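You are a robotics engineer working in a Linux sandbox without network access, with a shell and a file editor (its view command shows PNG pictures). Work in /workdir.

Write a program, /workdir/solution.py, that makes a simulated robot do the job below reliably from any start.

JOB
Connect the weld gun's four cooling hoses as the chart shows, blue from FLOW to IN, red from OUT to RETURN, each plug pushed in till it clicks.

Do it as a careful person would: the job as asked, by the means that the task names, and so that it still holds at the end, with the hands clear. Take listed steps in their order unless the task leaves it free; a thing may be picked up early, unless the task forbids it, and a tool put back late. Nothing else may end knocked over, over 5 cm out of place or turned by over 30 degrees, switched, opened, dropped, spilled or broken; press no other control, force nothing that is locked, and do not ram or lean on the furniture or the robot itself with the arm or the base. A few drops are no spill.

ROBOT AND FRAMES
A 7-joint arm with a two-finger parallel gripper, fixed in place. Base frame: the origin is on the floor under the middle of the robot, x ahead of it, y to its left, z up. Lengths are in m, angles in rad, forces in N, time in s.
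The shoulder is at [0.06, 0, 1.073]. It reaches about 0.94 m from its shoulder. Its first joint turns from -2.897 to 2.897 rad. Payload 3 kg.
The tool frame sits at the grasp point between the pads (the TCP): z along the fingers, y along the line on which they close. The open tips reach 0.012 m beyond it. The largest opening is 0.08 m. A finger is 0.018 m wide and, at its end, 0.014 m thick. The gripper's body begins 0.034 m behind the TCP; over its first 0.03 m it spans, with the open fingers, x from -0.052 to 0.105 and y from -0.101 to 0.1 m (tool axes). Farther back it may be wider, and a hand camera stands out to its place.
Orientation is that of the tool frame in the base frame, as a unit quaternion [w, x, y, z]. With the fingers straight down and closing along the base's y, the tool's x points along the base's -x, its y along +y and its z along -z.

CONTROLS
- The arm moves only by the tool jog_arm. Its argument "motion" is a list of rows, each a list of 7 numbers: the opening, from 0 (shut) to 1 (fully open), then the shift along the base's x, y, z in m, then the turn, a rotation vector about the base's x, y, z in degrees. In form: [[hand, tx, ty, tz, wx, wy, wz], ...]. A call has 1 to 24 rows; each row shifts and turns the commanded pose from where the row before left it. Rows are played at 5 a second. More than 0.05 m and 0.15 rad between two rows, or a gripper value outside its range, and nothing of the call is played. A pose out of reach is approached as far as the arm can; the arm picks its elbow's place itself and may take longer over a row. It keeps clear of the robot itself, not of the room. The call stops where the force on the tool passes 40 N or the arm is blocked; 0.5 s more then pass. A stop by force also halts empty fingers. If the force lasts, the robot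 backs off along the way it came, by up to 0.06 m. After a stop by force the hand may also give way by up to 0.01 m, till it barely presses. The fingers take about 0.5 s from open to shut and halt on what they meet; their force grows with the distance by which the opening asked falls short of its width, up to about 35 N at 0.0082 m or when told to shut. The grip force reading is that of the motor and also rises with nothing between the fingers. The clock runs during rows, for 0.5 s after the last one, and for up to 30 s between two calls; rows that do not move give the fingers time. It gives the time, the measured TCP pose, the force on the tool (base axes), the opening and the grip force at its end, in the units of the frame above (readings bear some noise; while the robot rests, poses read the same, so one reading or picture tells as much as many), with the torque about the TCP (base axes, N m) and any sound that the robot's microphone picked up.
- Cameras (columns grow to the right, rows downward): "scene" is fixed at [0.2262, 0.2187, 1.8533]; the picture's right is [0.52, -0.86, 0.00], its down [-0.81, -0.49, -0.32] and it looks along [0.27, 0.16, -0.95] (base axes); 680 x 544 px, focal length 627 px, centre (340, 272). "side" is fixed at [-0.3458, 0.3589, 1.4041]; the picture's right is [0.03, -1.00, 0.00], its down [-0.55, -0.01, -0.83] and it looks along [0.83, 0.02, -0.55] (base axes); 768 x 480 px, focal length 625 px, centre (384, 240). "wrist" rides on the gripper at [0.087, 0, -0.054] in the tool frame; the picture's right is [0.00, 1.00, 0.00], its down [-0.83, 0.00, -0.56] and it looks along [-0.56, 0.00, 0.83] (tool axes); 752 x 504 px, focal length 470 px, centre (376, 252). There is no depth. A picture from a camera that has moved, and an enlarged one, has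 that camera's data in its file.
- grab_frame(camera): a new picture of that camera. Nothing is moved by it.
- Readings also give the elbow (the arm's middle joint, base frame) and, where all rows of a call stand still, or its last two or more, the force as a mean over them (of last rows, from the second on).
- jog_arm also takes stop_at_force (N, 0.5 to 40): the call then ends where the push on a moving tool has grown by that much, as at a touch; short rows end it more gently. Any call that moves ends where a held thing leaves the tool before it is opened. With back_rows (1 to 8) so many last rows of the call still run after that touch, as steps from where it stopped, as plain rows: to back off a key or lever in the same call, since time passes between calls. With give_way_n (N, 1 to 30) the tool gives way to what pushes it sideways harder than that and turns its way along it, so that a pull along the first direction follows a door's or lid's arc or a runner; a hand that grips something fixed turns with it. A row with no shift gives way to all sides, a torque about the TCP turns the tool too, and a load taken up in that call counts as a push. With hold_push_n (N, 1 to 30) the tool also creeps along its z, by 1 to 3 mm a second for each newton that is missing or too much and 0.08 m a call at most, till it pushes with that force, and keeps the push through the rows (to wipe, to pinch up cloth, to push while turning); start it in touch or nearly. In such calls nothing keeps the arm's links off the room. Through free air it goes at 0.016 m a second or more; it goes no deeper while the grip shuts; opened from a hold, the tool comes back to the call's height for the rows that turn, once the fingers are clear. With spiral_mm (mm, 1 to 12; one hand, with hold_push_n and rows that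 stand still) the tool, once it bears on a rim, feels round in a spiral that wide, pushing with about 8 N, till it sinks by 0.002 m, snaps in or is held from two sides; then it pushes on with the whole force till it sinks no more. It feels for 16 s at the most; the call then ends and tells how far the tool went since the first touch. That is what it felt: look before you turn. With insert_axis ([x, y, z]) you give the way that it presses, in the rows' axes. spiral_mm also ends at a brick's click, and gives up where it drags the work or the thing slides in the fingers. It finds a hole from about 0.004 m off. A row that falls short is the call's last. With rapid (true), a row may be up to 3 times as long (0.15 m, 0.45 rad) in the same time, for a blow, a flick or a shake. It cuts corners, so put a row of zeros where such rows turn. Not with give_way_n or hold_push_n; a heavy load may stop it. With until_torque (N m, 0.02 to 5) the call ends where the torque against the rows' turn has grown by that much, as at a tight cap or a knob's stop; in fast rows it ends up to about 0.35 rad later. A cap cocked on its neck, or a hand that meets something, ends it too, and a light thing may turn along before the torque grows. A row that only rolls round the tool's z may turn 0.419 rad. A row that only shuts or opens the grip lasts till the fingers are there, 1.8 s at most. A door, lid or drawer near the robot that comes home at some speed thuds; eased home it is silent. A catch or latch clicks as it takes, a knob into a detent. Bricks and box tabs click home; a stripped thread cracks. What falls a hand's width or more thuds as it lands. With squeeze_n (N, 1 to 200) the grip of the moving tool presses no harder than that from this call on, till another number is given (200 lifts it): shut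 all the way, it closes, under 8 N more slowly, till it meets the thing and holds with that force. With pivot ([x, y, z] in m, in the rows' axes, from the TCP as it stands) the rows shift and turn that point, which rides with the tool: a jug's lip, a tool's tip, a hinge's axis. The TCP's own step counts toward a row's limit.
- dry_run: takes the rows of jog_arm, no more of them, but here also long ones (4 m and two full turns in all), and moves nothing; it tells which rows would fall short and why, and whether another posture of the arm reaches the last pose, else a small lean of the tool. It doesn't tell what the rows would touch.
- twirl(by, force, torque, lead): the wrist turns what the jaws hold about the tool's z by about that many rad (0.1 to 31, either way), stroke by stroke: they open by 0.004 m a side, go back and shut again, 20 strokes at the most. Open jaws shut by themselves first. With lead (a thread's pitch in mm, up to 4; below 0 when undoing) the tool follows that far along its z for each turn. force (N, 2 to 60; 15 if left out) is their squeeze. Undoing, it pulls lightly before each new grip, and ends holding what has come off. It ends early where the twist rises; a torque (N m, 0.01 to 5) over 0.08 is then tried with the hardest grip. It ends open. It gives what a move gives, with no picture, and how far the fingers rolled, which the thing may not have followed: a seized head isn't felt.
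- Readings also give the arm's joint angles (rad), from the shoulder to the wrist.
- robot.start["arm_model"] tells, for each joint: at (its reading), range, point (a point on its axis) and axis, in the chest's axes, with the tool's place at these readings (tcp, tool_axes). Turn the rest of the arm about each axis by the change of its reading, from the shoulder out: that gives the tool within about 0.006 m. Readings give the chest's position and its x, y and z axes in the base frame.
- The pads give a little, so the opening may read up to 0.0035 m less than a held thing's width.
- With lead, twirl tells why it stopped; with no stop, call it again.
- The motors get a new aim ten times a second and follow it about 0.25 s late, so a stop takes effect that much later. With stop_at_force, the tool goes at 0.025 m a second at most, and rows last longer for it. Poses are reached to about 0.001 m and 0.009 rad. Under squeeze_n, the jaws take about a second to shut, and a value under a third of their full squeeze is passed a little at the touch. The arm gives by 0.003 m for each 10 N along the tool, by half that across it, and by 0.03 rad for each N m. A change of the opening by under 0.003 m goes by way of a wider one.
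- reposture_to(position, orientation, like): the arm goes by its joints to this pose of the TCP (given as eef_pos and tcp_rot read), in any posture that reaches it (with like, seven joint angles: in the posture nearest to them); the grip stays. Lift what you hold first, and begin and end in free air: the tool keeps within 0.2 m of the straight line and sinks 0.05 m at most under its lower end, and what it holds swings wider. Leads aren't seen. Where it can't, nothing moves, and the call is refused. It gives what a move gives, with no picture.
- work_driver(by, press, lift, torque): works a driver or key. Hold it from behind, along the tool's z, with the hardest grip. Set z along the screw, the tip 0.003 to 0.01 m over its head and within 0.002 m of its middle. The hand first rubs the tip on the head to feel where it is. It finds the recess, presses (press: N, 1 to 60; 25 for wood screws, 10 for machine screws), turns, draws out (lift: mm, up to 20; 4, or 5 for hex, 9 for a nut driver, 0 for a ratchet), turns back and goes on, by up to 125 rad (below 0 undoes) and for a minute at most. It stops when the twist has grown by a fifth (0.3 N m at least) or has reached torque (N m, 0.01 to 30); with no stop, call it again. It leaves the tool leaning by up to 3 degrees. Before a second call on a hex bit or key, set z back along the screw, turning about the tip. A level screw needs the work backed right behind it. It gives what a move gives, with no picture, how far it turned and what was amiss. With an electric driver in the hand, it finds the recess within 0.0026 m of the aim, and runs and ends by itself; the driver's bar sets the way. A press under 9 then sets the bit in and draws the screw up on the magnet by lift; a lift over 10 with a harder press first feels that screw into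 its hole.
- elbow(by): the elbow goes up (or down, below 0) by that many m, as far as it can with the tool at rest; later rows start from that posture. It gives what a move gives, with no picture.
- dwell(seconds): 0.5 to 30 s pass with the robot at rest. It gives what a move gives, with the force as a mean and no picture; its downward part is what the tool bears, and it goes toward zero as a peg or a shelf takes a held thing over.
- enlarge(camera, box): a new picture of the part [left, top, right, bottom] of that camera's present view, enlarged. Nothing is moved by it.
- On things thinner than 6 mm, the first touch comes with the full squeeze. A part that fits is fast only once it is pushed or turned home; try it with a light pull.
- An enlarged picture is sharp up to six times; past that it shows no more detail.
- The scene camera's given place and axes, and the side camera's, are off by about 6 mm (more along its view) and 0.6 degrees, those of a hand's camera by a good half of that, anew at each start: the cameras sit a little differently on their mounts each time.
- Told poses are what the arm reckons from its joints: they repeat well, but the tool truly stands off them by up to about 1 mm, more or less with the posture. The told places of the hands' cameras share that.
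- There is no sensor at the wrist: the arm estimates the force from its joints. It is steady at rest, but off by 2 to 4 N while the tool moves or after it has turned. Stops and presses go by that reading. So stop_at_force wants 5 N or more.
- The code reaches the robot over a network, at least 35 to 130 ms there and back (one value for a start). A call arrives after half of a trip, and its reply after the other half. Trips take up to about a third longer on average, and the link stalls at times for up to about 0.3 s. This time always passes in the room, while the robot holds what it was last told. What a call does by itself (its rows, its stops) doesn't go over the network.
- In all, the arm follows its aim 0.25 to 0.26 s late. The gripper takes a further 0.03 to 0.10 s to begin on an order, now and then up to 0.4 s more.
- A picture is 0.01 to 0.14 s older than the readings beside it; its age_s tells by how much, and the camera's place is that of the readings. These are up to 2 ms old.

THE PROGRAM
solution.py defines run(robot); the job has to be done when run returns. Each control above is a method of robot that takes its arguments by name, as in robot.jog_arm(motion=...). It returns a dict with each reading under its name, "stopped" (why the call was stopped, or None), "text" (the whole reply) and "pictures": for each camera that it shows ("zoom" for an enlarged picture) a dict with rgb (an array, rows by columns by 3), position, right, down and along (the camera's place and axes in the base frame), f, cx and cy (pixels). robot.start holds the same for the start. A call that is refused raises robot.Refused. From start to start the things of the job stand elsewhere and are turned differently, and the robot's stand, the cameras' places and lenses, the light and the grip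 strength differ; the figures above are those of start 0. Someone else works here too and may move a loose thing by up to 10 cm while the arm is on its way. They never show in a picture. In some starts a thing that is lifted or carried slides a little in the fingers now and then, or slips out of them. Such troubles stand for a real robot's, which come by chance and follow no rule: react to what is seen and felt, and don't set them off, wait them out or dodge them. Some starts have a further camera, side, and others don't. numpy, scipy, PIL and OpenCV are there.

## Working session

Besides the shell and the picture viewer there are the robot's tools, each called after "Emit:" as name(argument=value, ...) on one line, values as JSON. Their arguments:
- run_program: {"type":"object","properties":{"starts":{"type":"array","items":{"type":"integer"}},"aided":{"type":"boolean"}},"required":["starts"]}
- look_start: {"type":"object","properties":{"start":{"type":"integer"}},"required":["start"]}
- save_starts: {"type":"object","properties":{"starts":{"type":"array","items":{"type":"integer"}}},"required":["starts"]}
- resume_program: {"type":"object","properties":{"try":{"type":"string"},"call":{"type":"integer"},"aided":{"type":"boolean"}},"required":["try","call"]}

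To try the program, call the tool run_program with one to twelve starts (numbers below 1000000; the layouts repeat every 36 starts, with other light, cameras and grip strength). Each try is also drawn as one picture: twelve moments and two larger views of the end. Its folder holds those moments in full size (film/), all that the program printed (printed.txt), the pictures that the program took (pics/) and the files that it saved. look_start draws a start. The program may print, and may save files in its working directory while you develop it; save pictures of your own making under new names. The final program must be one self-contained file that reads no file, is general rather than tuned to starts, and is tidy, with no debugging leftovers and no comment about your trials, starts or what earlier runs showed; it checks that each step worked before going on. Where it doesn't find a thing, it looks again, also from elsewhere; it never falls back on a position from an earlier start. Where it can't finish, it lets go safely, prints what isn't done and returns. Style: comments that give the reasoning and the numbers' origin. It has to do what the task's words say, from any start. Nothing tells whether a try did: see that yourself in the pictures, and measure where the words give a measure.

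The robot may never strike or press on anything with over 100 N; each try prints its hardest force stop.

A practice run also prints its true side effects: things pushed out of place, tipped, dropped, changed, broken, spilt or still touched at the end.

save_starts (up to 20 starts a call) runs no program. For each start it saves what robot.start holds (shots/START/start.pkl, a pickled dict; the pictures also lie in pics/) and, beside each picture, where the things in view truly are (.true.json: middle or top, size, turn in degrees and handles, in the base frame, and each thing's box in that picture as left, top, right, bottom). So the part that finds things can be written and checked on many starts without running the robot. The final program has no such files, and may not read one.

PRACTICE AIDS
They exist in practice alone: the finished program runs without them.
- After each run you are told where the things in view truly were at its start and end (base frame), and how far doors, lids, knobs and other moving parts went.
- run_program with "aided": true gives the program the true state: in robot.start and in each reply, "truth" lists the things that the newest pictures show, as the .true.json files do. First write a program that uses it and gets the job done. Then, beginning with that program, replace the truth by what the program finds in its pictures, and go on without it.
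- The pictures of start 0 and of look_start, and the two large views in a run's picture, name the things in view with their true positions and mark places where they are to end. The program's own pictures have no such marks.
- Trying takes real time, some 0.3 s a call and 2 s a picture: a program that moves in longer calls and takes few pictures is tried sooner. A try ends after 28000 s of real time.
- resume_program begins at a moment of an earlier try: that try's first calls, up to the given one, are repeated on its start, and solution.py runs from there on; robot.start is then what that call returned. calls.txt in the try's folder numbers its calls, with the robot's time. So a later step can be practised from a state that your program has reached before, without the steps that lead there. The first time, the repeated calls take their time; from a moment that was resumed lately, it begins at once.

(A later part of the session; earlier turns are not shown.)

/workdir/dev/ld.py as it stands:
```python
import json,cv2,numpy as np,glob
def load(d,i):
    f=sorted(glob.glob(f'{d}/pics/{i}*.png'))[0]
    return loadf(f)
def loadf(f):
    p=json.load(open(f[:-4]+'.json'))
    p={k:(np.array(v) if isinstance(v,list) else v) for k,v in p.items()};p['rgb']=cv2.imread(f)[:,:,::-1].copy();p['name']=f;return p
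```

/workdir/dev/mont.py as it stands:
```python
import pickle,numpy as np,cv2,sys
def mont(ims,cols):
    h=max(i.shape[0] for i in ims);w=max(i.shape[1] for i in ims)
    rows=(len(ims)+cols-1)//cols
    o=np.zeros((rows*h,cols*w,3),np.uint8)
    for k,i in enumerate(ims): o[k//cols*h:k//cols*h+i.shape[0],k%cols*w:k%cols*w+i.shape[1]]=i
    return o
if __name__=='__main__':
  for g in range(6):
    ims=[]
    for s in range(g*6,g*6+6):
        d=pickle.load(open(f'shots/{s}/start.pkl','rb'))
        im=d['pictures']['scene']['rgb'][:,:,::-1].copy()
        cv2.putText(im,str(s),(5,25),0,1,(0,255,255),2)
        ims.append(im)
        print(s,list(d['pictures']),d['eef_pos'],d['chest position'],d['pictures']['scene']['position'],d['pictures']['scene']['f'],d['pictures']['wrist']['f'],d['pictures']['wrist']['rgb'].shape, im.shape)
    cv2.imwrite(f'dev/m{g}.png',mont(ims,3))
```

```bash
cd /workdir && cat src/60_bench.py src/65_eyes.py src/68_plan.py
```

```text
# --------------------------------------------------------------------- bench
# The units, measured in close-ups, as boxes (left, right, front, back, height) about the
# middle of each unit's sockets.
UNIT_BOXES = {
    ("FLOW 1", "RETURN 2"): [(-0.058, 0.058, -0.058, 0.044, 0.037),       # blocks
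                             (-0.094, -0.058, -0.048, 0.034, 0.026),      # supply pipes
                             (-0.068, 0.068, -0.068, 0.056, 0.005)],      # plate
    ("transformer IN", "transformer OUT"): [(-0.079, 0.030, -0.053, 0.053, 0.060),     # case
                                            (-0.102, -0.079, -0.040, 0.030, 0.035),    # lugs
                                            (-0.090, 0.040, -0.064, 0.060, 0.005)],    # plate
    ("gun IN", "gun OUT"): [(-0.047, 0.047, -0.026, 0.018, 0.043),        # block
                            (0.047, 0.176, -0.013, 0.013, 0.040),         # tube
                            (0.154, 0.172, -0.011, 0.007, 0.082),         # electrode
                            (-0.057, 0.158, -0.040, 0.036, 0.005)]}       # plate


def hand_boxes(opening):
    """The hand as boxes (low corner, high corner) in the tool frame, fingertips first."""
    y = opening / 2
    return np.array([((-0.009, y, -0.010), (0.009, y + 0.014, 0.012)),
                     ((-0.009, -y - 0.014, -0.010), (0.009, -y, 0.012)),
                     ((-0.011, y, -0.037), (0.011, y + 0.026, -0.010)),          # fingers' roots
                     ((-0.011, -y - 0.026, -0.037), (0.011, -y, -0.010)),
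                     ((-0.020, -0.102, -0.060), (0.020, 0.102, -0.036)),         # body
                     ((-0.030, -0.102, -0.105), (0.030, 0.102, -0.060)),
                     ((-0.052, -0.015, -0.090), (-0.020, 0.015, -0.051)),        # box at its back
                     ((0.020, -0.013, -0.090), (0.109, 0.013, -0.066)),          # camera and stalk
                     ((0.076, -0.013, -0.066), (0.100, 0.013, -0.054)),
                     ((-0.065, -0.065, -0.260), (0.065, 0.065, -0.105))])        # wrist


def box_bottoms(pose, boxes):
    upward = pose[1][2]
    return pose[0][2] + np.minimum(boxes[:, 0] * upward, boxes[:, 1] * upward).sum(1)


def gap(pose, boxes, balls):
    """Least distance from the hand's boxes to balls (x, y, z, radius); below 0 they overlap."""
    local = (balls[:, :3] - pose[0]) @ pose[1]
    near = norm(local) < 0.28
    beyond = np.maximum(boxes[:, :1] - local[near], local[near] - boxes[:, 1:])
    distance = norm(np.maximum(beyond, 0)) + np.minimum(beyond.max(-1), 0)
    return np.min(distance - balls[near, 3], initial=1.0)


def as_balls(points, radius):
    points = np.reshape(points, (-1, 3))
    return np.c_[points, np.full(len(points), radius)]


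class Bench:
    """The sockets, the bench's height and directions, and what stands fixed on it."""

    def __init__(self, sockets):
        self.sockets = sockets
        self.z = float(np.mean([p[2] - SOCKET_HEIGHT[n.split()[0]] for n, p in sockets.items()]))
        self.front = bearing(sockets["FLOW 2"] + sockets["RETURN 2"] - sockets["FLOW 1"] - sockets["RETURN 1"]) - 90
        self.right, self.ahead = level(self.front + 90), -level(self.front)
        self.middle = at_height((sockets["FLOW 1"] + sockets["RETURN 2"]) / 2, self.z)
        axes, points = np.array([self.right, self.ahead, UP]), []
        for (one, other), boxes in UNIT_BOXES.items():
            for left, right, front, back, height in boxes:
                spans = (np.linspace(a, b, int((b - a) / 0.015) + 2) for a, b in ((left, right), (front, back)))
                grid = np.array(list(itertools.product(*spans, np.arange(height, 0, -0.022))))
                points.append(at_height((sockets[one] + sockets[other]) / 2, self.z) + grid @ axes)
        # The chart stands 0.07 or more behind the manifold and leans back by about 1 in 2.
        points.append([self.point(u, 0.07 + 0.5 * h, h)
                       for u in np.arange(-0.28, 0.29, 0.02) for h in np.arange(0.03, 0.28, 0.02)])
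        self.fixed = np.vstack([as_balls(np.vstack(points), 0.0),
                                as_balls([p - UP * d for p in sockets.values() for d in (0.008, 0.018)], 0.0135)])

    def point(self, rightward, ahead, height=0.0):
        return self.middle + rightward * self.right + ahead * self.ahead + height * UP

    def by_front(self, degrees):
        """The bearing, counted so that a swing between two such passes the bench's front."""
        return self.front + wrap(degrees - self.front)

    def crowding(self, poses, plugs, least=0.003):
        """A cost for taking these poses among those plugs; infinite where the hand would hit.

        Units, chart and seated plugs must be missed. Hoses and loose plugs give way, so
        brushing them only costs, and more so with the fingers, which might pinch them.
        """
        boxes = hand_boxes(OPEN)
        bodies = np.linspace(-0.026, 0.006, 5)
        hard = np.vstack([self.fixed, as_balls([p.along(bodies) for p in plugs if p.socket], PLUG_RADIUS)])
        soft = np.vstack([as_balls([p.along(bodies) for p in plugs if not p.socket], PLUG_RADIUS),
                          *(as_balls(p.hose, HOSE_RADIUS) for p in plugs)])
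        room = min(min(gap(p, boxes, hard), box_bottoms(p, boxes[2:]).min() - self.z) for p in poses)
        if room < least:
            return np.inf
        return (ramp(-room, -0.015, -0.003)
                + 3.0 * ramp(-min(gap(p, boxes[:2], soft) for p in poses), -0.003, 0.003)
                + 1.5 * ramp(-min(gap(p, boxes[2:], soft) for p in poses), -0.008, 0.02))


# ------------------------------------------------------------------- looking
class Eyes:
    """Takes the hand camera round, and tells what its pictures show."""

    def __init__(self, arm):
        self.arm = arm
        self.cast, self.mount = (0.0, 0.0), np.zeros(6)
        self.views = []                   # of the latest look round

    def view(self, picture):
        return View(picture, self.cast, self.mount)

    def look(self, target, offset, facing):
        """A picture of the target from that offset, with its lower edge on that bearing."""
        eye = target + offset
        out = at_height(eye - SHOULDER, 0.0)
        eye = eye + unit(out) * (np.clip(norm(out), 0.24, 0.56) - norm(out))      # in easy reach
        along = unit(target - eye)
        right = unit(np.cross(along, np.cross(level(facing + 90), along)))
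        axes = np.array([right, np.cross(along, right), along]).T @ LENS_AXES.T
        self.arm.opening = FULL_OPENING
        self.arm.move((eye - axes @ LENS, axes), step=0.048)
        return self.arm.picture()

    def first_looks(self):
        """Pictures to look for the hoses in: the fixed cameras', then the hand's all round."""
        for camera in ("scene", "side"):
            if camera in self.arm.robot.start["pictures"]:
                yield self.arm.picture(camera)
        for facing in (0, 45, -45, 90, -90):
            target = at_height(SHOULDER + 0.55 * level(facing), FOOT_LEVEL)
            self.arm.square_up(target, FOOT_LEVEL + TRAVEL)
            yield self.look(target, 0.5 * UP - 0.2 * level(facing), facing)

    def survey(self):
        """Finds and measures the sockets, which stand behind the hoses; returns the Bench."""
        z, sightings = FOOT_LEVEL + SOCKET_HEIGHT["gun"], []
        for first in self.first_looks():
            strip = hose_strip(View(first, colour_cast(first["rgb"])))
            if strip is None:
                continue
            middle, facing = strip
            ahead, right = level(facing), level(facing - 90)
            self.arm.square_up(middle, FOOT_LEVEL + TRAVEL)
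            for spots in (((-0.17, 0.12), (0, 0.12), (0.17, 0.12)), ((0.3, 0.2), (0, 0.2), (-0.3, 0.2))):
                pictures = [self.look(middle + u * right + v * ahead, 0.4 * UP - 0.2 * ahead, facing)
                            for u, v in spots]
                self.cast = colour_cast(pictures[1]["rgb"])
                sightings += [(view, socket_marks(view, z)) for view in map(self.view, pictures)]
                marks = [(view.on_level(pixel, z), colour) for view, found in sightings for pixel, colour in found]
                rough = name_sockets(marks)
                if rough is not None:
                    return self.measure_sockets(Bench(rough), sightings, z)
        raise Trouble("the sockets weren't found")

    def measure_sockets(self, rough, sightings, z):
        """Adds close views from both sides till three or more agree on every socket."""
        for spread in (55, 30):
            for u, side, rise in ((0.1, 1, 58), (-0.1, 1, 58), (0, 0, 42), (-0.1, -1, 58), (0.1, -1, 58)):
                toward = rough.front + side * spread
                offset = 0.3 * turn(level(toward - 90), rise) @ level(toward)
                view = self.view(self.look(at_height(rough.point(u, 0), z), offset, toward + 180))
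                sightings.append((view, socket_marks(view, z)))
            sockets, self.mount, support = adjust(sightings, rough.sockets)
            dev_survey(self, Bench(sockets), support)  #DEV
            if support >= 3:
                return Bench(sockets)
        raise Trouble("a socket showed in too few views to be measured")

    def look_round(self, bench, rightward):
        """Adds three views of that part of the bench, from the corners of a triangle."""
        arm, focus = self.arm, bench.point(rightward, -0.08, 0.06)
        arm.square_up(focus, bench.z + TRAVEL)
        for offset in ((-0.16, -0.27, 0.42), (0.0, -0.10, 0.48), (0.16, -0.27, 0.42)):
            view = self.view(self.look(focus, bench.point(*offset) - bench.middle, bench.front + 180))
            for low, high in hand_boxes(FULL_OPENING)[:4]:
                view.hide(arm.place + np.array(list(itertools.product(*zip(low, high)))) @ arm.axes.T)
            self.views.append(view)
        arm.square_up(focus, bench.z + TRAVEL)

    def plugs(self, bench, seated):
        """The seated plugs and all others in the latest views, with their hoses and mates."""
        plugs = seated + [p for c in ("red", "blue") for p in find_plugs(self.views, c, bench.z, seated)]
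        for plug in plugs:
            plug.hose = trace_hose(self.views, plug, bench.z)
        pair_up(plugs)
        dev_plugs(self, bench, plugs)  #DEV
        return plugs

    def is_gone(self, plug):
        """Whether the latest views have this plug's place in frame, and none shows it there."""
        scores = [plug_score(v, plug.colour, plug.place, plug.way) for v in self.views
                  if v.sample("seen", plug.along(np.array([0.0, -0.04]))).min() > 0.99]
        print("      gone?", plug.socket, np.round(scores, 2)) if scores and max(scores) < 0.6 else 0  #DEV
        return len(scores) > 1 and max(scores) < 0.3

    def second_look(self, bench, plug):
        """The plug as it shows from just above it, or None if it has been moved."""
        view = self.view(self.arm.picture())
        earlier = [v for v in self.views if plug_score(v, plug.colour, plug.place, plug.way) > 0.5]
        found = fit_plug([view] + earlier, plug, bench.z)
        found.hose, found.mate = plug.hose, plug.mate
        print("   refit", ((found.place - plug.place) * 1000).round(1), round(angle(plug.way, found.way), 1), plug_score(view, found.colour, found.place, found.way))  #DEV
        there = plug_score(view, found.colour, found.place, found.way) > 0.25
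        return found if there and norm(found.place - plug.place) < 0.005 else None

    def hold(self, colour):
        """How the plug sits in the hand, from an enlarged picture of the pads' tips."""
        arm, camera = self.arm, self.views[-1]
        usual = Hold(SLANTS[0])
        seam = (usual.place - COLLAR * usual.way - LENS) @ LENS_AXES - self.mount[:3]
        box = camera.centre + camera.f * (seam[:2] + np.outer([-1, 1], [0.030, 0.020])) / seam[2]
        box = np.clip(box, 0, camera.yellow.shape[::-1]).astype(int).ravel().tolist()
        picture = arm.call("enlarge", camera="wrist", box=box)["pictures"]["zoom"]
        # An upright plug is in the hand's shade: brighten it, so that its colours tell.
        rgb = np.asarray(picture["rgb"], np.float32)
        rows, columns = (slice(size * 2 // 5, size * 3 // 5) for size in rgb.shape[:2])
        view = self.view({**picture, "rgb": rgb * (130 / max(rgb[rows, columns].mean(), 10))})
        hold = held_plug(view, colour, arm.place, arm.axes)
        dev_hold(self, hold)  #DEV
        if hold is None or not ON_PLUG[0] < arm.reading["width"] < ON_PLUG[1]:
            raise Trouble("no plug shows squarely between the pads")
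        return hold


# ------------------------------------------------------------------ planning
def stance(place, heading, dip, side):
    """A held plug's place and attitude (see Hold.pose) as one vector, so they can be blended."""
    return np.r_[place, heading, dip, side]


def between(stances):
    """The stances after the first, with halfway ones, so that no turn is over 180 degrees."""
    return [a + (b - a) * share for a, b in zip(stances, stances[1:]) for share in (0.5, 1.0)]


def retreat(side):
    """The open hand's way off a seated plug: out to its own side, from under the hoses."""
    return 0.09 * level(side) + 0.05 * UP


class Pick:
    """A way to take a plug: at that slant in the hand, and spun about its axis by that much."""

    def __init__(self, bench, plug, slant, spin):
        self.plug, self.spin, self.cost = plug, spin, 0.0
        place, heading, dip = plug.place, bearing(plug.way), 90 - angle(plug.way, -UP)
        if abs(dip) < 10 and abs(plug.along(-0.018)[2] - bench.z - PLUG_RADIUS) < 0.003:
            place, dip = at_height(place, bench.z + PLUG_RADIUS), 0.0             # it lies flat
        elif dip > 80 and len(plug.hose):
            heading, dip = bearing(place - plug.hose[len(plug.hose) // 2]), 90.0  # it stands
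        # The last joint's range is centred on the camera 45 degrees off the robot's bearing.
        centre = bench.by_front(bearing(SHOULDER - place)) + 45
        side = centre + wrap(heading + spin - centre)
        self.begin = stance(place, side - spin, dip, side)
        # Take the plug as deep between the pads as the bench lets the fingertips go.
        deep = Hold(slant, DEEPEST)
        pose = deep.pose(self.begin)
        sunk = max(bench.z - box_bottoms(pose, hand_boxes(OPEN)[:2]).min(), 0)
        shallow = DEEPEST + sunk / max(pose[1][2] @ deep.toward_hand, 0.01)
        self.hold = Hold(slant, shallow)
        self.place, self.axes = self.hold.pose(self.begin)
        self.possible = shallow < SHALLOWEST and angle(self.axes[:, 2], -UP) < 65
        closing = self.axes[:, 1]         # coming in across it, no finger sweeps the plug
        self.way_out = unit(UP - closing * closing[2] + 0.5 * self.axes @ self.hold.toward_hand)
        self.way_in = [(at_height(self.pose(HOVER)[0], bench.z + TRAVEL), self.axes), self.pose(HOVER)]
        self.lifted = self.begin + stance(LIFT * UP, 0, 0, 0)

    def pose(self, off=0.0):
        return self.place + self.way_out * off, self.axes


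class Planner:
    """Chooses grips and ways among the plugs and hoses as they were last seen."""

    def __init__(self, arm, bench, plugs):
        self.arm, self.bench, self.plugs = arm, bench, plugs

    def others(self, plug):
        """What is in the way of work on this plug's hose: the other hoses, and its seated end."""
        own = [p for p in (plug, plug.mate) if p is not None]
        return ([p for p in self.plugs if p not in own]
                + [Plug(p.colour, p.place, p.way, p.socket) for p in own if p.socket])

    def picks(self, plug, others, slants=SLANTS, spins=range(-120, 121, 15)):
        """The ways to take this plug that leave the hand room, each with its cost."""
        found = [Pick(self.bench, plug, slant, spin) for slant in slants for spin in spins]
        found = [pick for pick in found if pick.possible]
        for pick in found:
            pick.cost = (self.bench.crowding([pick.pose(off) for off in (0, 0.02, 0.05, HOVER)], others)
                         + abs(slants[0] - pick.hold.slant) / 10 + (pick.spin / 90) ** 2)
        return [pick for pick in found if pick.cost < np.inf]

    def lay_bearing(self, first, second, others):
        """The bearing on which to leave a hose's free end while its other one is in `first`:
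        in the open in front of the units, even if it strays, and toward the second socket."""
        bench = self.bench
        toward = bench.by_front(bearing(bench.sockets[second] - bench.sockets[first]))

        def cost(aim):
            total = abs(aim - toward) / 90
            for way in aim + np.array([-15, 0, 15]):
                place = at_height(bench.sockets[first] + FREE_REACH * level(way), bench.z + 0.013)
                total += min(bench.crowding([Hold(SLANTS[0]).pose(stance(place, way, 45, way))], others), 5) / 3
            return total

        return min(bench.front + np.sign(toward - bench.front) * np.arange(20, 61, 10), key=cost)

    def turns_about(self, first, last):
        """Whether a hanging hose passes the units' side as its plug's heading goes first to last."""
        return (first - self.bench.front) * (last - self.bench.front) < 0

    def carry(self, pick, socket, heading, side):
        """Stances from the pick to just over the socket, where the hose is to come in on
        that heading. The spin (side less heading) never passes 180 degrees on the way,
        for there the hand would sweep its own hose along."""
        bench, goal, mate = self.bench, self.bench.sockets[socket], pick.plug.mate
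        place, (first, _, first_side) = pick.lifted[:3], pick.lifted[3:]
        last = side - wrap(side - heading)

        def high(point, height, *attitude):
            return stance(at_height(point, bench.z + height), *attitude)

        if mate is not None and mate.socket:
            # Go round the seated end by the front, and come in from the hand's side.
            near = goal + 0.06 * level(side)
            halfway = np.mean([bench.by_front(bearing(p - mate.place)) for p in (place, near)])
            way = [high(place, SWING, first, 50, first_side),
                   high(mate.place + 0.18 * level(halfway), SWING, (first + last) / 2, 55, (first_side + side) / 2),
                   high(near, SWING, last, 60, side)]
        else:
            way = [high(place - 0.08 * level(first), CRANE, first, 40, first_side)]
            if self.turns_about(first, last):
                # Turn well in front of the units, the hose hanging steeply so that it misses them.
                spot = bench.point(((place + goal) / 2 - bench.middle) @ bench.right, -0.25)
                way += [high(spot, CRANE + 0.08, first, 15, first),
                        high(spot, CRANE + 0.08, last, 25, (last + side) / 2)]
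            # Set the hanging end down at its place first, then go on to the socket.
            near = goal - (FREE_REACH - HANG_REACH) * level(last) + 0.02 * level(side)
            way += [high(near, CRANE, last, 55, side), high(near, 0.16, last, 70, side)]
        return [pick.lifted, *way, stance(goal + POISE * UP, last, 90, side)]

    def route(self, pick, hold, socket, heading, lead=()):
        """The carry with most room at the socket that the arm can follow after the poses in
        `lead`, or None."""
        bench, goal, others = self.bench, self.bench.sockets[socket], self.others(pick.plug)
        options = []
        for side in bench.front + np.arange(-100, 101, 10):
            spin = abs(wrap(side - heading))
            if spin <= 130:               # with more, the hand would stand in its own hose's way
                stances = self.carry(pick, socket, heading, side)
                home = hold.pose(stance(goal, 0, 90, side))
                poses = [*map(hold.pose, between(stances[-2:])), home, (home[0] + retreat(side) / 2, home[1])]
                cost = (bench.crowding(poses, others) + 0.5 * (spin / 90) ** 4
                        + 0.5 * (wrap(side - bearing(SHOULDER - goal)) / 90) ** 2)
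                options.append((cost, stances, (home[0] - 0.005 * UP, home[1])))
        options = sorted((o for o in options if o[0] < np.inf), key=lambda o: o[0])
        print("   heading", round(wrap(heading - bench.front - 90)), "sides", [(round(s[-1][5] - bench.front - 90), round(float(c), 2)) for c, s, _ in options[:6]])  #DEV
        for _, stances, pressed in options[:6]:
            if self.arm.reaches([*lead, *map(hold.pose, between(stances)), pressed]):
                return stances
        return None

    def draws(self, plug, partner):
        """Ways to draw this plug's hose into the open, best first, as (pick, end stance).

        The upright hand takes the hose itself; it fits where the slanting one doesn't. A
        loose hose goes to the strip in front, a half-seated one round its socket.
        """
        bench, others, found = self.bench, self.others(plug), []
        aim = plug.socket and self.lay_bearing(plug.socket, partner, others)
        count = len(plug.hose)
        for k in range(count // 2 if plug.socket else 2, count - 2, 2):
            point, along = plug.hose[k], unit(plug.hose[k + 1] - plug.hose[k - 1])
            if point[2] < bench.z + 0.01:
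                point, along = at_height(point, bench.z + 0.004), level(bearing(along))
            for flip in (0, 180):
                way = -along if flip else along
                for pick in self.picks(Plug(plug.colour, point + GRIP_BACK * way, way), others, (0, 20, 40), (0,)):
                    _, _, _, heading, dip, side = pick.begin
                    if plug.socket:
                        end = plug.place + FREE_REACH * k / count * level(aim)
                        height, swing = 0.03 + 0.24 * (1 - k / count), wrap(aim - heading - flip)
                        pick.cost += 2 * (1 - k / count)
                    else:
                        end = bench.point(np.clip((point - bench.middle) @ bench.right, -0.3, 0.3), -0.2)
                        height, swing = 0.012, wrap(2 * (bench.front + 90 - heading)) / 2
                        pick.cost += 4 * min(k, count - k) / count
                    end = at_height(end, bench.z + height) + turn(UP, swing) @ way * GRIP_BACK
                    found.append((pick, stance(end, heading + swing, dip, side + swing)))
        return found
```

```bash
cd /workdir && cat src/70_job.py dev/hooks.py dev/lib.py
```

```text
# ----------------------------------------------------------------------- job
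class Job:
    def __init__(self, robot):
        self.arm = Arm(robot)
        self.eyes = Eyes(self.arm)
        self.bench = None
        self.clicked = set()              # sockets whose plug was heard to click home
        self.misses = []                  # places where a grip came to nothing
        self.trail = []                   # poses that the thing in the hand has come along

    def work(self):
        """Seats plug after plug, each from a fresh look, so a step that fails is planned anew."""
        self.bench = self.eyes.survey()
        for _ in range(30):               # eight plugs, and room for moved and dropped ones
            try:
                step = self.next_step()
                if step is None or "pop" in self.arm.heard:       # a plug pops as it is pulled out
                    self.arm.heard = ""
                    self.eyes.views = []
                    self.look_round(0.0)
                    if step is None:
                        return
                else:
                    print("==", step, self.arm.reading["time"])  #DEV
                    self.connect(*step)
            except Trouble as trouble:
                print("trying again:", trouble)
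                self.let_go()

    def next_step(self):
        """(colour, socket, the socket for its hose's other end); half-seated hoses first."""
        steps = [(colour, socket, partner) for colour, *pair in CHART
                 for socket, partner in (pair, pair[::-1]) if socket not in self.clicked]
        return min(steps, key=lambda step: step[2] not in self.clicked, default=None)

    def look_round(self, rightward):
        """Looks at that part of the bench, checks the seated plugs and returns a Planner."""
        self.eyes.look_round(self.bench, rightward)
        seated = [Plug(colour, self.bench.sockets[name], -UP, name)
                  for colour, *pair in CHART for name in pair if name in self.clicked]
        gone = {plug.socket for plug in seated if self.eyes.is_gone(plug)}
        if gone:
            self.clicked -= gone
            raise Trouble("no plug shows any more in " + ", ".join(sorted(gone)))
        return Planner(self.arm, self.bench, self.eyes.plugs(self.bench, seated))

    def missed(self, place):
        return sum(norm(place - miss) < 0.02 for miss in self.misses)

    def connect(self, colour, socket, partner):
        """Seats in the socket the free end of the partner's hose, or an end of a loose one."""
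        bench, anchored = self.bench, partner in self.clicked
        inward = bench.by_front(bearing(bench.sockets[socket] - bench.sockets[partner]))
        # A free end lies between its two sockets. Of loose plugs, one that already points the
        # way the hose is to come in needn't be turned about; the outer ones have most room.
        middle = ((bench.sockets[socket] + bench.sockets[partner]) / 2 - bench.middle) @ bench.right
        first = middle if anchored else 0.2 * np.sign(inward - bench.front)
        self.eyes.views = []
        for rightward, limit in ((first, 6.0 if anchored else 1.5), (-first, 9.0)):
            planner = self.look_round(rightward)
            ends = [p for p in planner.plugs if p.colour == colour and not p.socket
                    and (p.mate and p.mate.socket) == (partner if anchored else None)]
            picks = [pick for p in ends if self.missed(p.place) < 2 for pick in planner.picks(p, planner.others(p))]
            for pick in picks:
                pick.cost += 2 * self.missed(pick.plug.place)
                pick.cost += 2 * (not anchored and planner.turns_about(pick.begin[3], inward))
            print("   picks", [(planner.plugs.index(p.plug), p.hold.slant, p.spin, round(float(p.cost), 2)) for p in sorted(picks, key=lambda p: p.cost)[:6]])  #DEV
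            for pick in sorted((p for p in picks if p.cost < limit), key=lambda p: p.cost)[:12]:
                lead = [*pick.way_in, pick.pose(), pick.hold.pose(pick.lifted)]
                if self.arm.reaches(lead):
                    heading = inward if anchored else 180 + planner.lay_bearing(socket, partner,
                                                                                planner.others(pick.plug))
                    if planner.route(pick, pick.hold, socket, heading, lead):
                        return self.fetch(planner, pick, socket, heading)
        hoses = [p for p in planner.plugs if p.socket == partner] if anchored else ends
        return self.draw_out(planner, hoses, socket)

    def fetch(self, planner, pick, socket, heading):
        """Takes the plug, after a last look in case it was moved, and carries and seats it."""
        arm = self.arm
        arm.opening = OPEN
        arm.move(*pick.way_in)
        plug = self.eyes.second_look(self.bench, pick.plug)
        self.misses.append(pick.plug.place)               # till it is seated
        if plug is None:
            raise Trouble("the plug is no longer where it was seen")
        pick = Pick(self.bench, plug, pick.hold.slant, pick.spin)
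        self.take(pick, ON_PLUG)
        hold = self.eyes.hold(plug.colour)
        stances = planner.route(pick, hold, socket, heading)
        if stances is None:
            raise Trouble("the plug sits in the hand so that it can't be seated")
        self.carry([hold.pose(s) for s in between(stances)])
        self.seat(plug.colour, socket, stances[-1][5], planner.others(pick.plug))
        self.misses = []

    def take(self, pick, widths):
        arm = self.arm
        arm.move(pick.pose(0.03), step=0.015)
        if arm.feel_to(pick.pose()) > 0.004:
            raise Trouble("the hand met something on its way down")
        if not widths[0] < arm.grip(0.0) < widths[1]:
            raise Trouble("the fingers shut to %.1f mm, not on one plug or hose" % (arm.reading["width"] * 1000))
        self.trail = [pick.pose()]
        self.carry([pick.hold.pose(pick.lifted)])

    def carry(self, poses):
        self.trail += poses
        self.arm.move(*poses, step=0.025)

    def seat(self, colour, socket, side, others):
        """Stands the held plug over the socket, pushes it in till it clicks and leaves it."""
        arm, goal = self.arm, self.bench.sockets[socket]

        def upright(height):
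            return hold.pose(stance(goal + height * UP, 0, 90, side))

        for _ in range(3):
            hold = self.eyes.hold(colour)                 # anew, for it may have slid in the pads
            if self.bench.crowding([upright(0.0)], others, least=0.0005) == np.inf:
                raise Trouble("the plug has slid so that the hand has no room at " + socket)
            arm.move(upright(NIPPLE + 0.004), step=0.005)
            earlier = len(arm.heard)
            reply = arm.call("jog_arm", motion=arm.still(4), hold_push_n=PUSH, spiral_mm=5, insert_axis=[0, 0, -1])
            print("   SEAT", socket, ((arm.place + arm.axes @ hold.place - goal) * 1000).round(1), reply.get("the tool went since the first touch"), reply["force"])  #DEV
            if "snap" in arm.heard[earlier:].rpartition("pop")[2]:
                self.clicked.add(socket)
                self.trail = []
                arm.grip(OPEN)
                arm.move((arm.place + retreat(side), arm.axes), step=0.02)
                return self.rise()
            if arm.reading["width"] < ON_PLUG[0]:
                raise Trouble("the plug left the fingers at " + socket)
            arm.move((arm.place + NIPPLE * UP, arm.axes), upright(POISE), step=0.005)
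        raise Trouble("the plug didn't click into " + socket)

    def draw_out(self, planner, plugs, socket):
        """Moves one of these plugs' hoses into the open, since no plug can be taken as it lies."""
        arm = self.arm
        draws = [draw for plug in plugs for draw in planner.draws(plug, socket)]
        for pick, end in sorted(draws, key=lambda d: d[0].cost + 2 * self.missed(d[0].plug.place))[:20]:
            z = max(pick.begin[2], end[2], self.bench.z + 0.04) + 0.08            # clears the units
            poses = [pick.hold.pose(np.r_[at_height(s, z), s[3:]]) for s in (pick.begin, (pick.begin + end) / 2, end)]
            poses.append(pick.hold.pose(end + stance(0.02 * UP, 0, 0, 0)))
            if arm.reaches([*pick.way_in, pick.pose(), *poses, pick.hold.pose(end)]):
                print("draw", uvh(self.bench, pick.begin[:3]), pick.begin[3:].round(), uvh(self.bench, end[:3]), end[3:].round(), pick.hold.slant, pick.cost)  #DEV
                self.misses.append(pick.plug.place)
                arm.opening = OPEN
                arm.move(*pick.way_in)
                self.take(pick, ON_HOSE)
                self.carry(poses)
                arm.feel_to(pick.hold.pose(end))
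                self.trail = []
                return self.let_go()
        raise Trouble("no hose for %s can be seen where the hand can take it" % socket)

    def let_go(self):
        """Takes what the hand still holds back to where it lay, opens and goes up clear."""
        arm, trail = self.arm, self.trail
        self.trail = []
        if trail and arm.reading["width"] > ON_HOSE[0]:
            here = int(np.argmin([norm(place - arm.place) + 0.1 * norm(rotvec(axes @ arm.axes.T))
                                  for place, axes in trail]))
            with contextlib.suppress(Trouble):
                arm.move(*trail[here:0:-1], step=0.025)
                arm.feel_to((trail[0][0] + 0.003 * UP, trail[0][1]))
        arm.grip(max(OPEN, arm.opening))
        with contextlib.suppress(Trouble):
            if arm.place[2] < self.bench.z + CRANE:
                arm.move((arm.place - 0.06 * arm.axes[:, 2] + 0.02 * UP, arm.axes), step=0.015)
            self.rise()

    def rise(self):
        place = self.arm.place
        self.arm.move((at_height(place, max(place[2], self.bench.z + TRAVEL)), self.arm.axes), step=0.03)


def run(robot):
    job = Job(robot)
    try:
        job.work()
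    except Trouble as trouble:
        print("giving up:", trouble)
    left = ["%s hose %s - %s" % hose for hose in CHART if not job.clicked.issuperset(hose[1:])]
    print("not done: " + "; ".join(left) if left else "all four hoses are connected")


import pickle
np.set_printoptions(suppress=True, linewidth=200)
_N = [0]
def dev_reply(control, r):
    _N[0] += 1
    extra = {k: v for k, v in r.items() if k in ('heard',) or 'reach' in k}
    if control == 'dry_run':
        if 'would fall short' in r['text']: print('      dry', _N[0], r['text'][:110].replace('\n', ' '))
    elif (r.get('stopped') and 'sank' not in r['stopped']) or (extra and extra != {'heard': 'snap'}):
        print('      call', _N[0], r.get('time'), control, (r.get('stopped') or '')[:90], extra, r.get('force'), r.get('eef_pos'))
    elif control == 'jog_arm' and norm(r['force']) > 11 and not r.get('stopped'):
        print('      call', _N[0], 'force', r['force'])
def uvh(b, p): return (np.array([b.right, b.ahead, UP]) @ (p - b.middle) * 1000).round().astype(int)
def dev_survey(eyes, b, support):
    print(' survey', b.middle.round(4), round(b.front, 1), (eyes.mount * 1000).round(1), support, np.round(eyes.cast, 2))
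    pickle.dump((b.sockets, eyes.mount, eyes.cast), open('survey.pkl', 'wb'))
_K = [0]
def dev_plugs(eyes, b, plugs):
    _K[0] += 1
    print('  look', _K[0], 'call', _N[0])
    for i, p in enumerate(plugs):
        if p.socket and p.mate and p.mate.socket: continue
        print('    ', i, p.colour, p.socket or '%s head %.0f dip %.0f sc %.2f' % (uvh(b, p.place), wrap(bearing(p.way) - b.front - 90), 90 - angle(p.way, -UP), p.score), *(('mate', plugs.index(p.mate)) if p.mate else ('end', uvh(b, p.hose[-1]))))
    if eyes.arm is not None:
        pickle.dump(([p.socket for p in plugs if p.socket], [v.told_place for v in eyes.views], [(p.colour, p.place, p.way, p.socket, p.hose) for p in plugs]), open('look%02d.pkl' % _K[0], 'wb'))
def dev_hold(eyes, h):
    print('   hold', _N[0], h and 'slant %.1f back %.1f shallow %.1f y %.1f res %.2f' % (h.slant, h.place @ h.way * 1000, -h.place @ h.toward_hand * 1000, h.raw[0][1] * 1000, h.raw[1]), eyes.arm.reading['width'], np.round(eyes.arm.reading['joint angles'], 1))
_run = run
def run(robot):
    import io
    buf = io.StringIO()
    try:
        with contextlib.redirect_stdout(buf): _run(robot)
    finally:
        open('log.txt', 'w').write(buf.getvalue())
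        print('\n'.join([l[:110] for l in buf.getvalue().split('\n') if l[:1] not in ' ='][-8:]))
import glob,sys,pickle,json,re,os
sys.path.insert(0,'dev')
for _f in sorted(glob.glob('src/[0-8]*.py')): exec(compile(open(_f).read(),_f,'exec'))
from ld import load,loadf
from mont import mont
np.set_printoptions(suppress=True,linewidth=200)
exec(open('dev/hooks.py').read())
```

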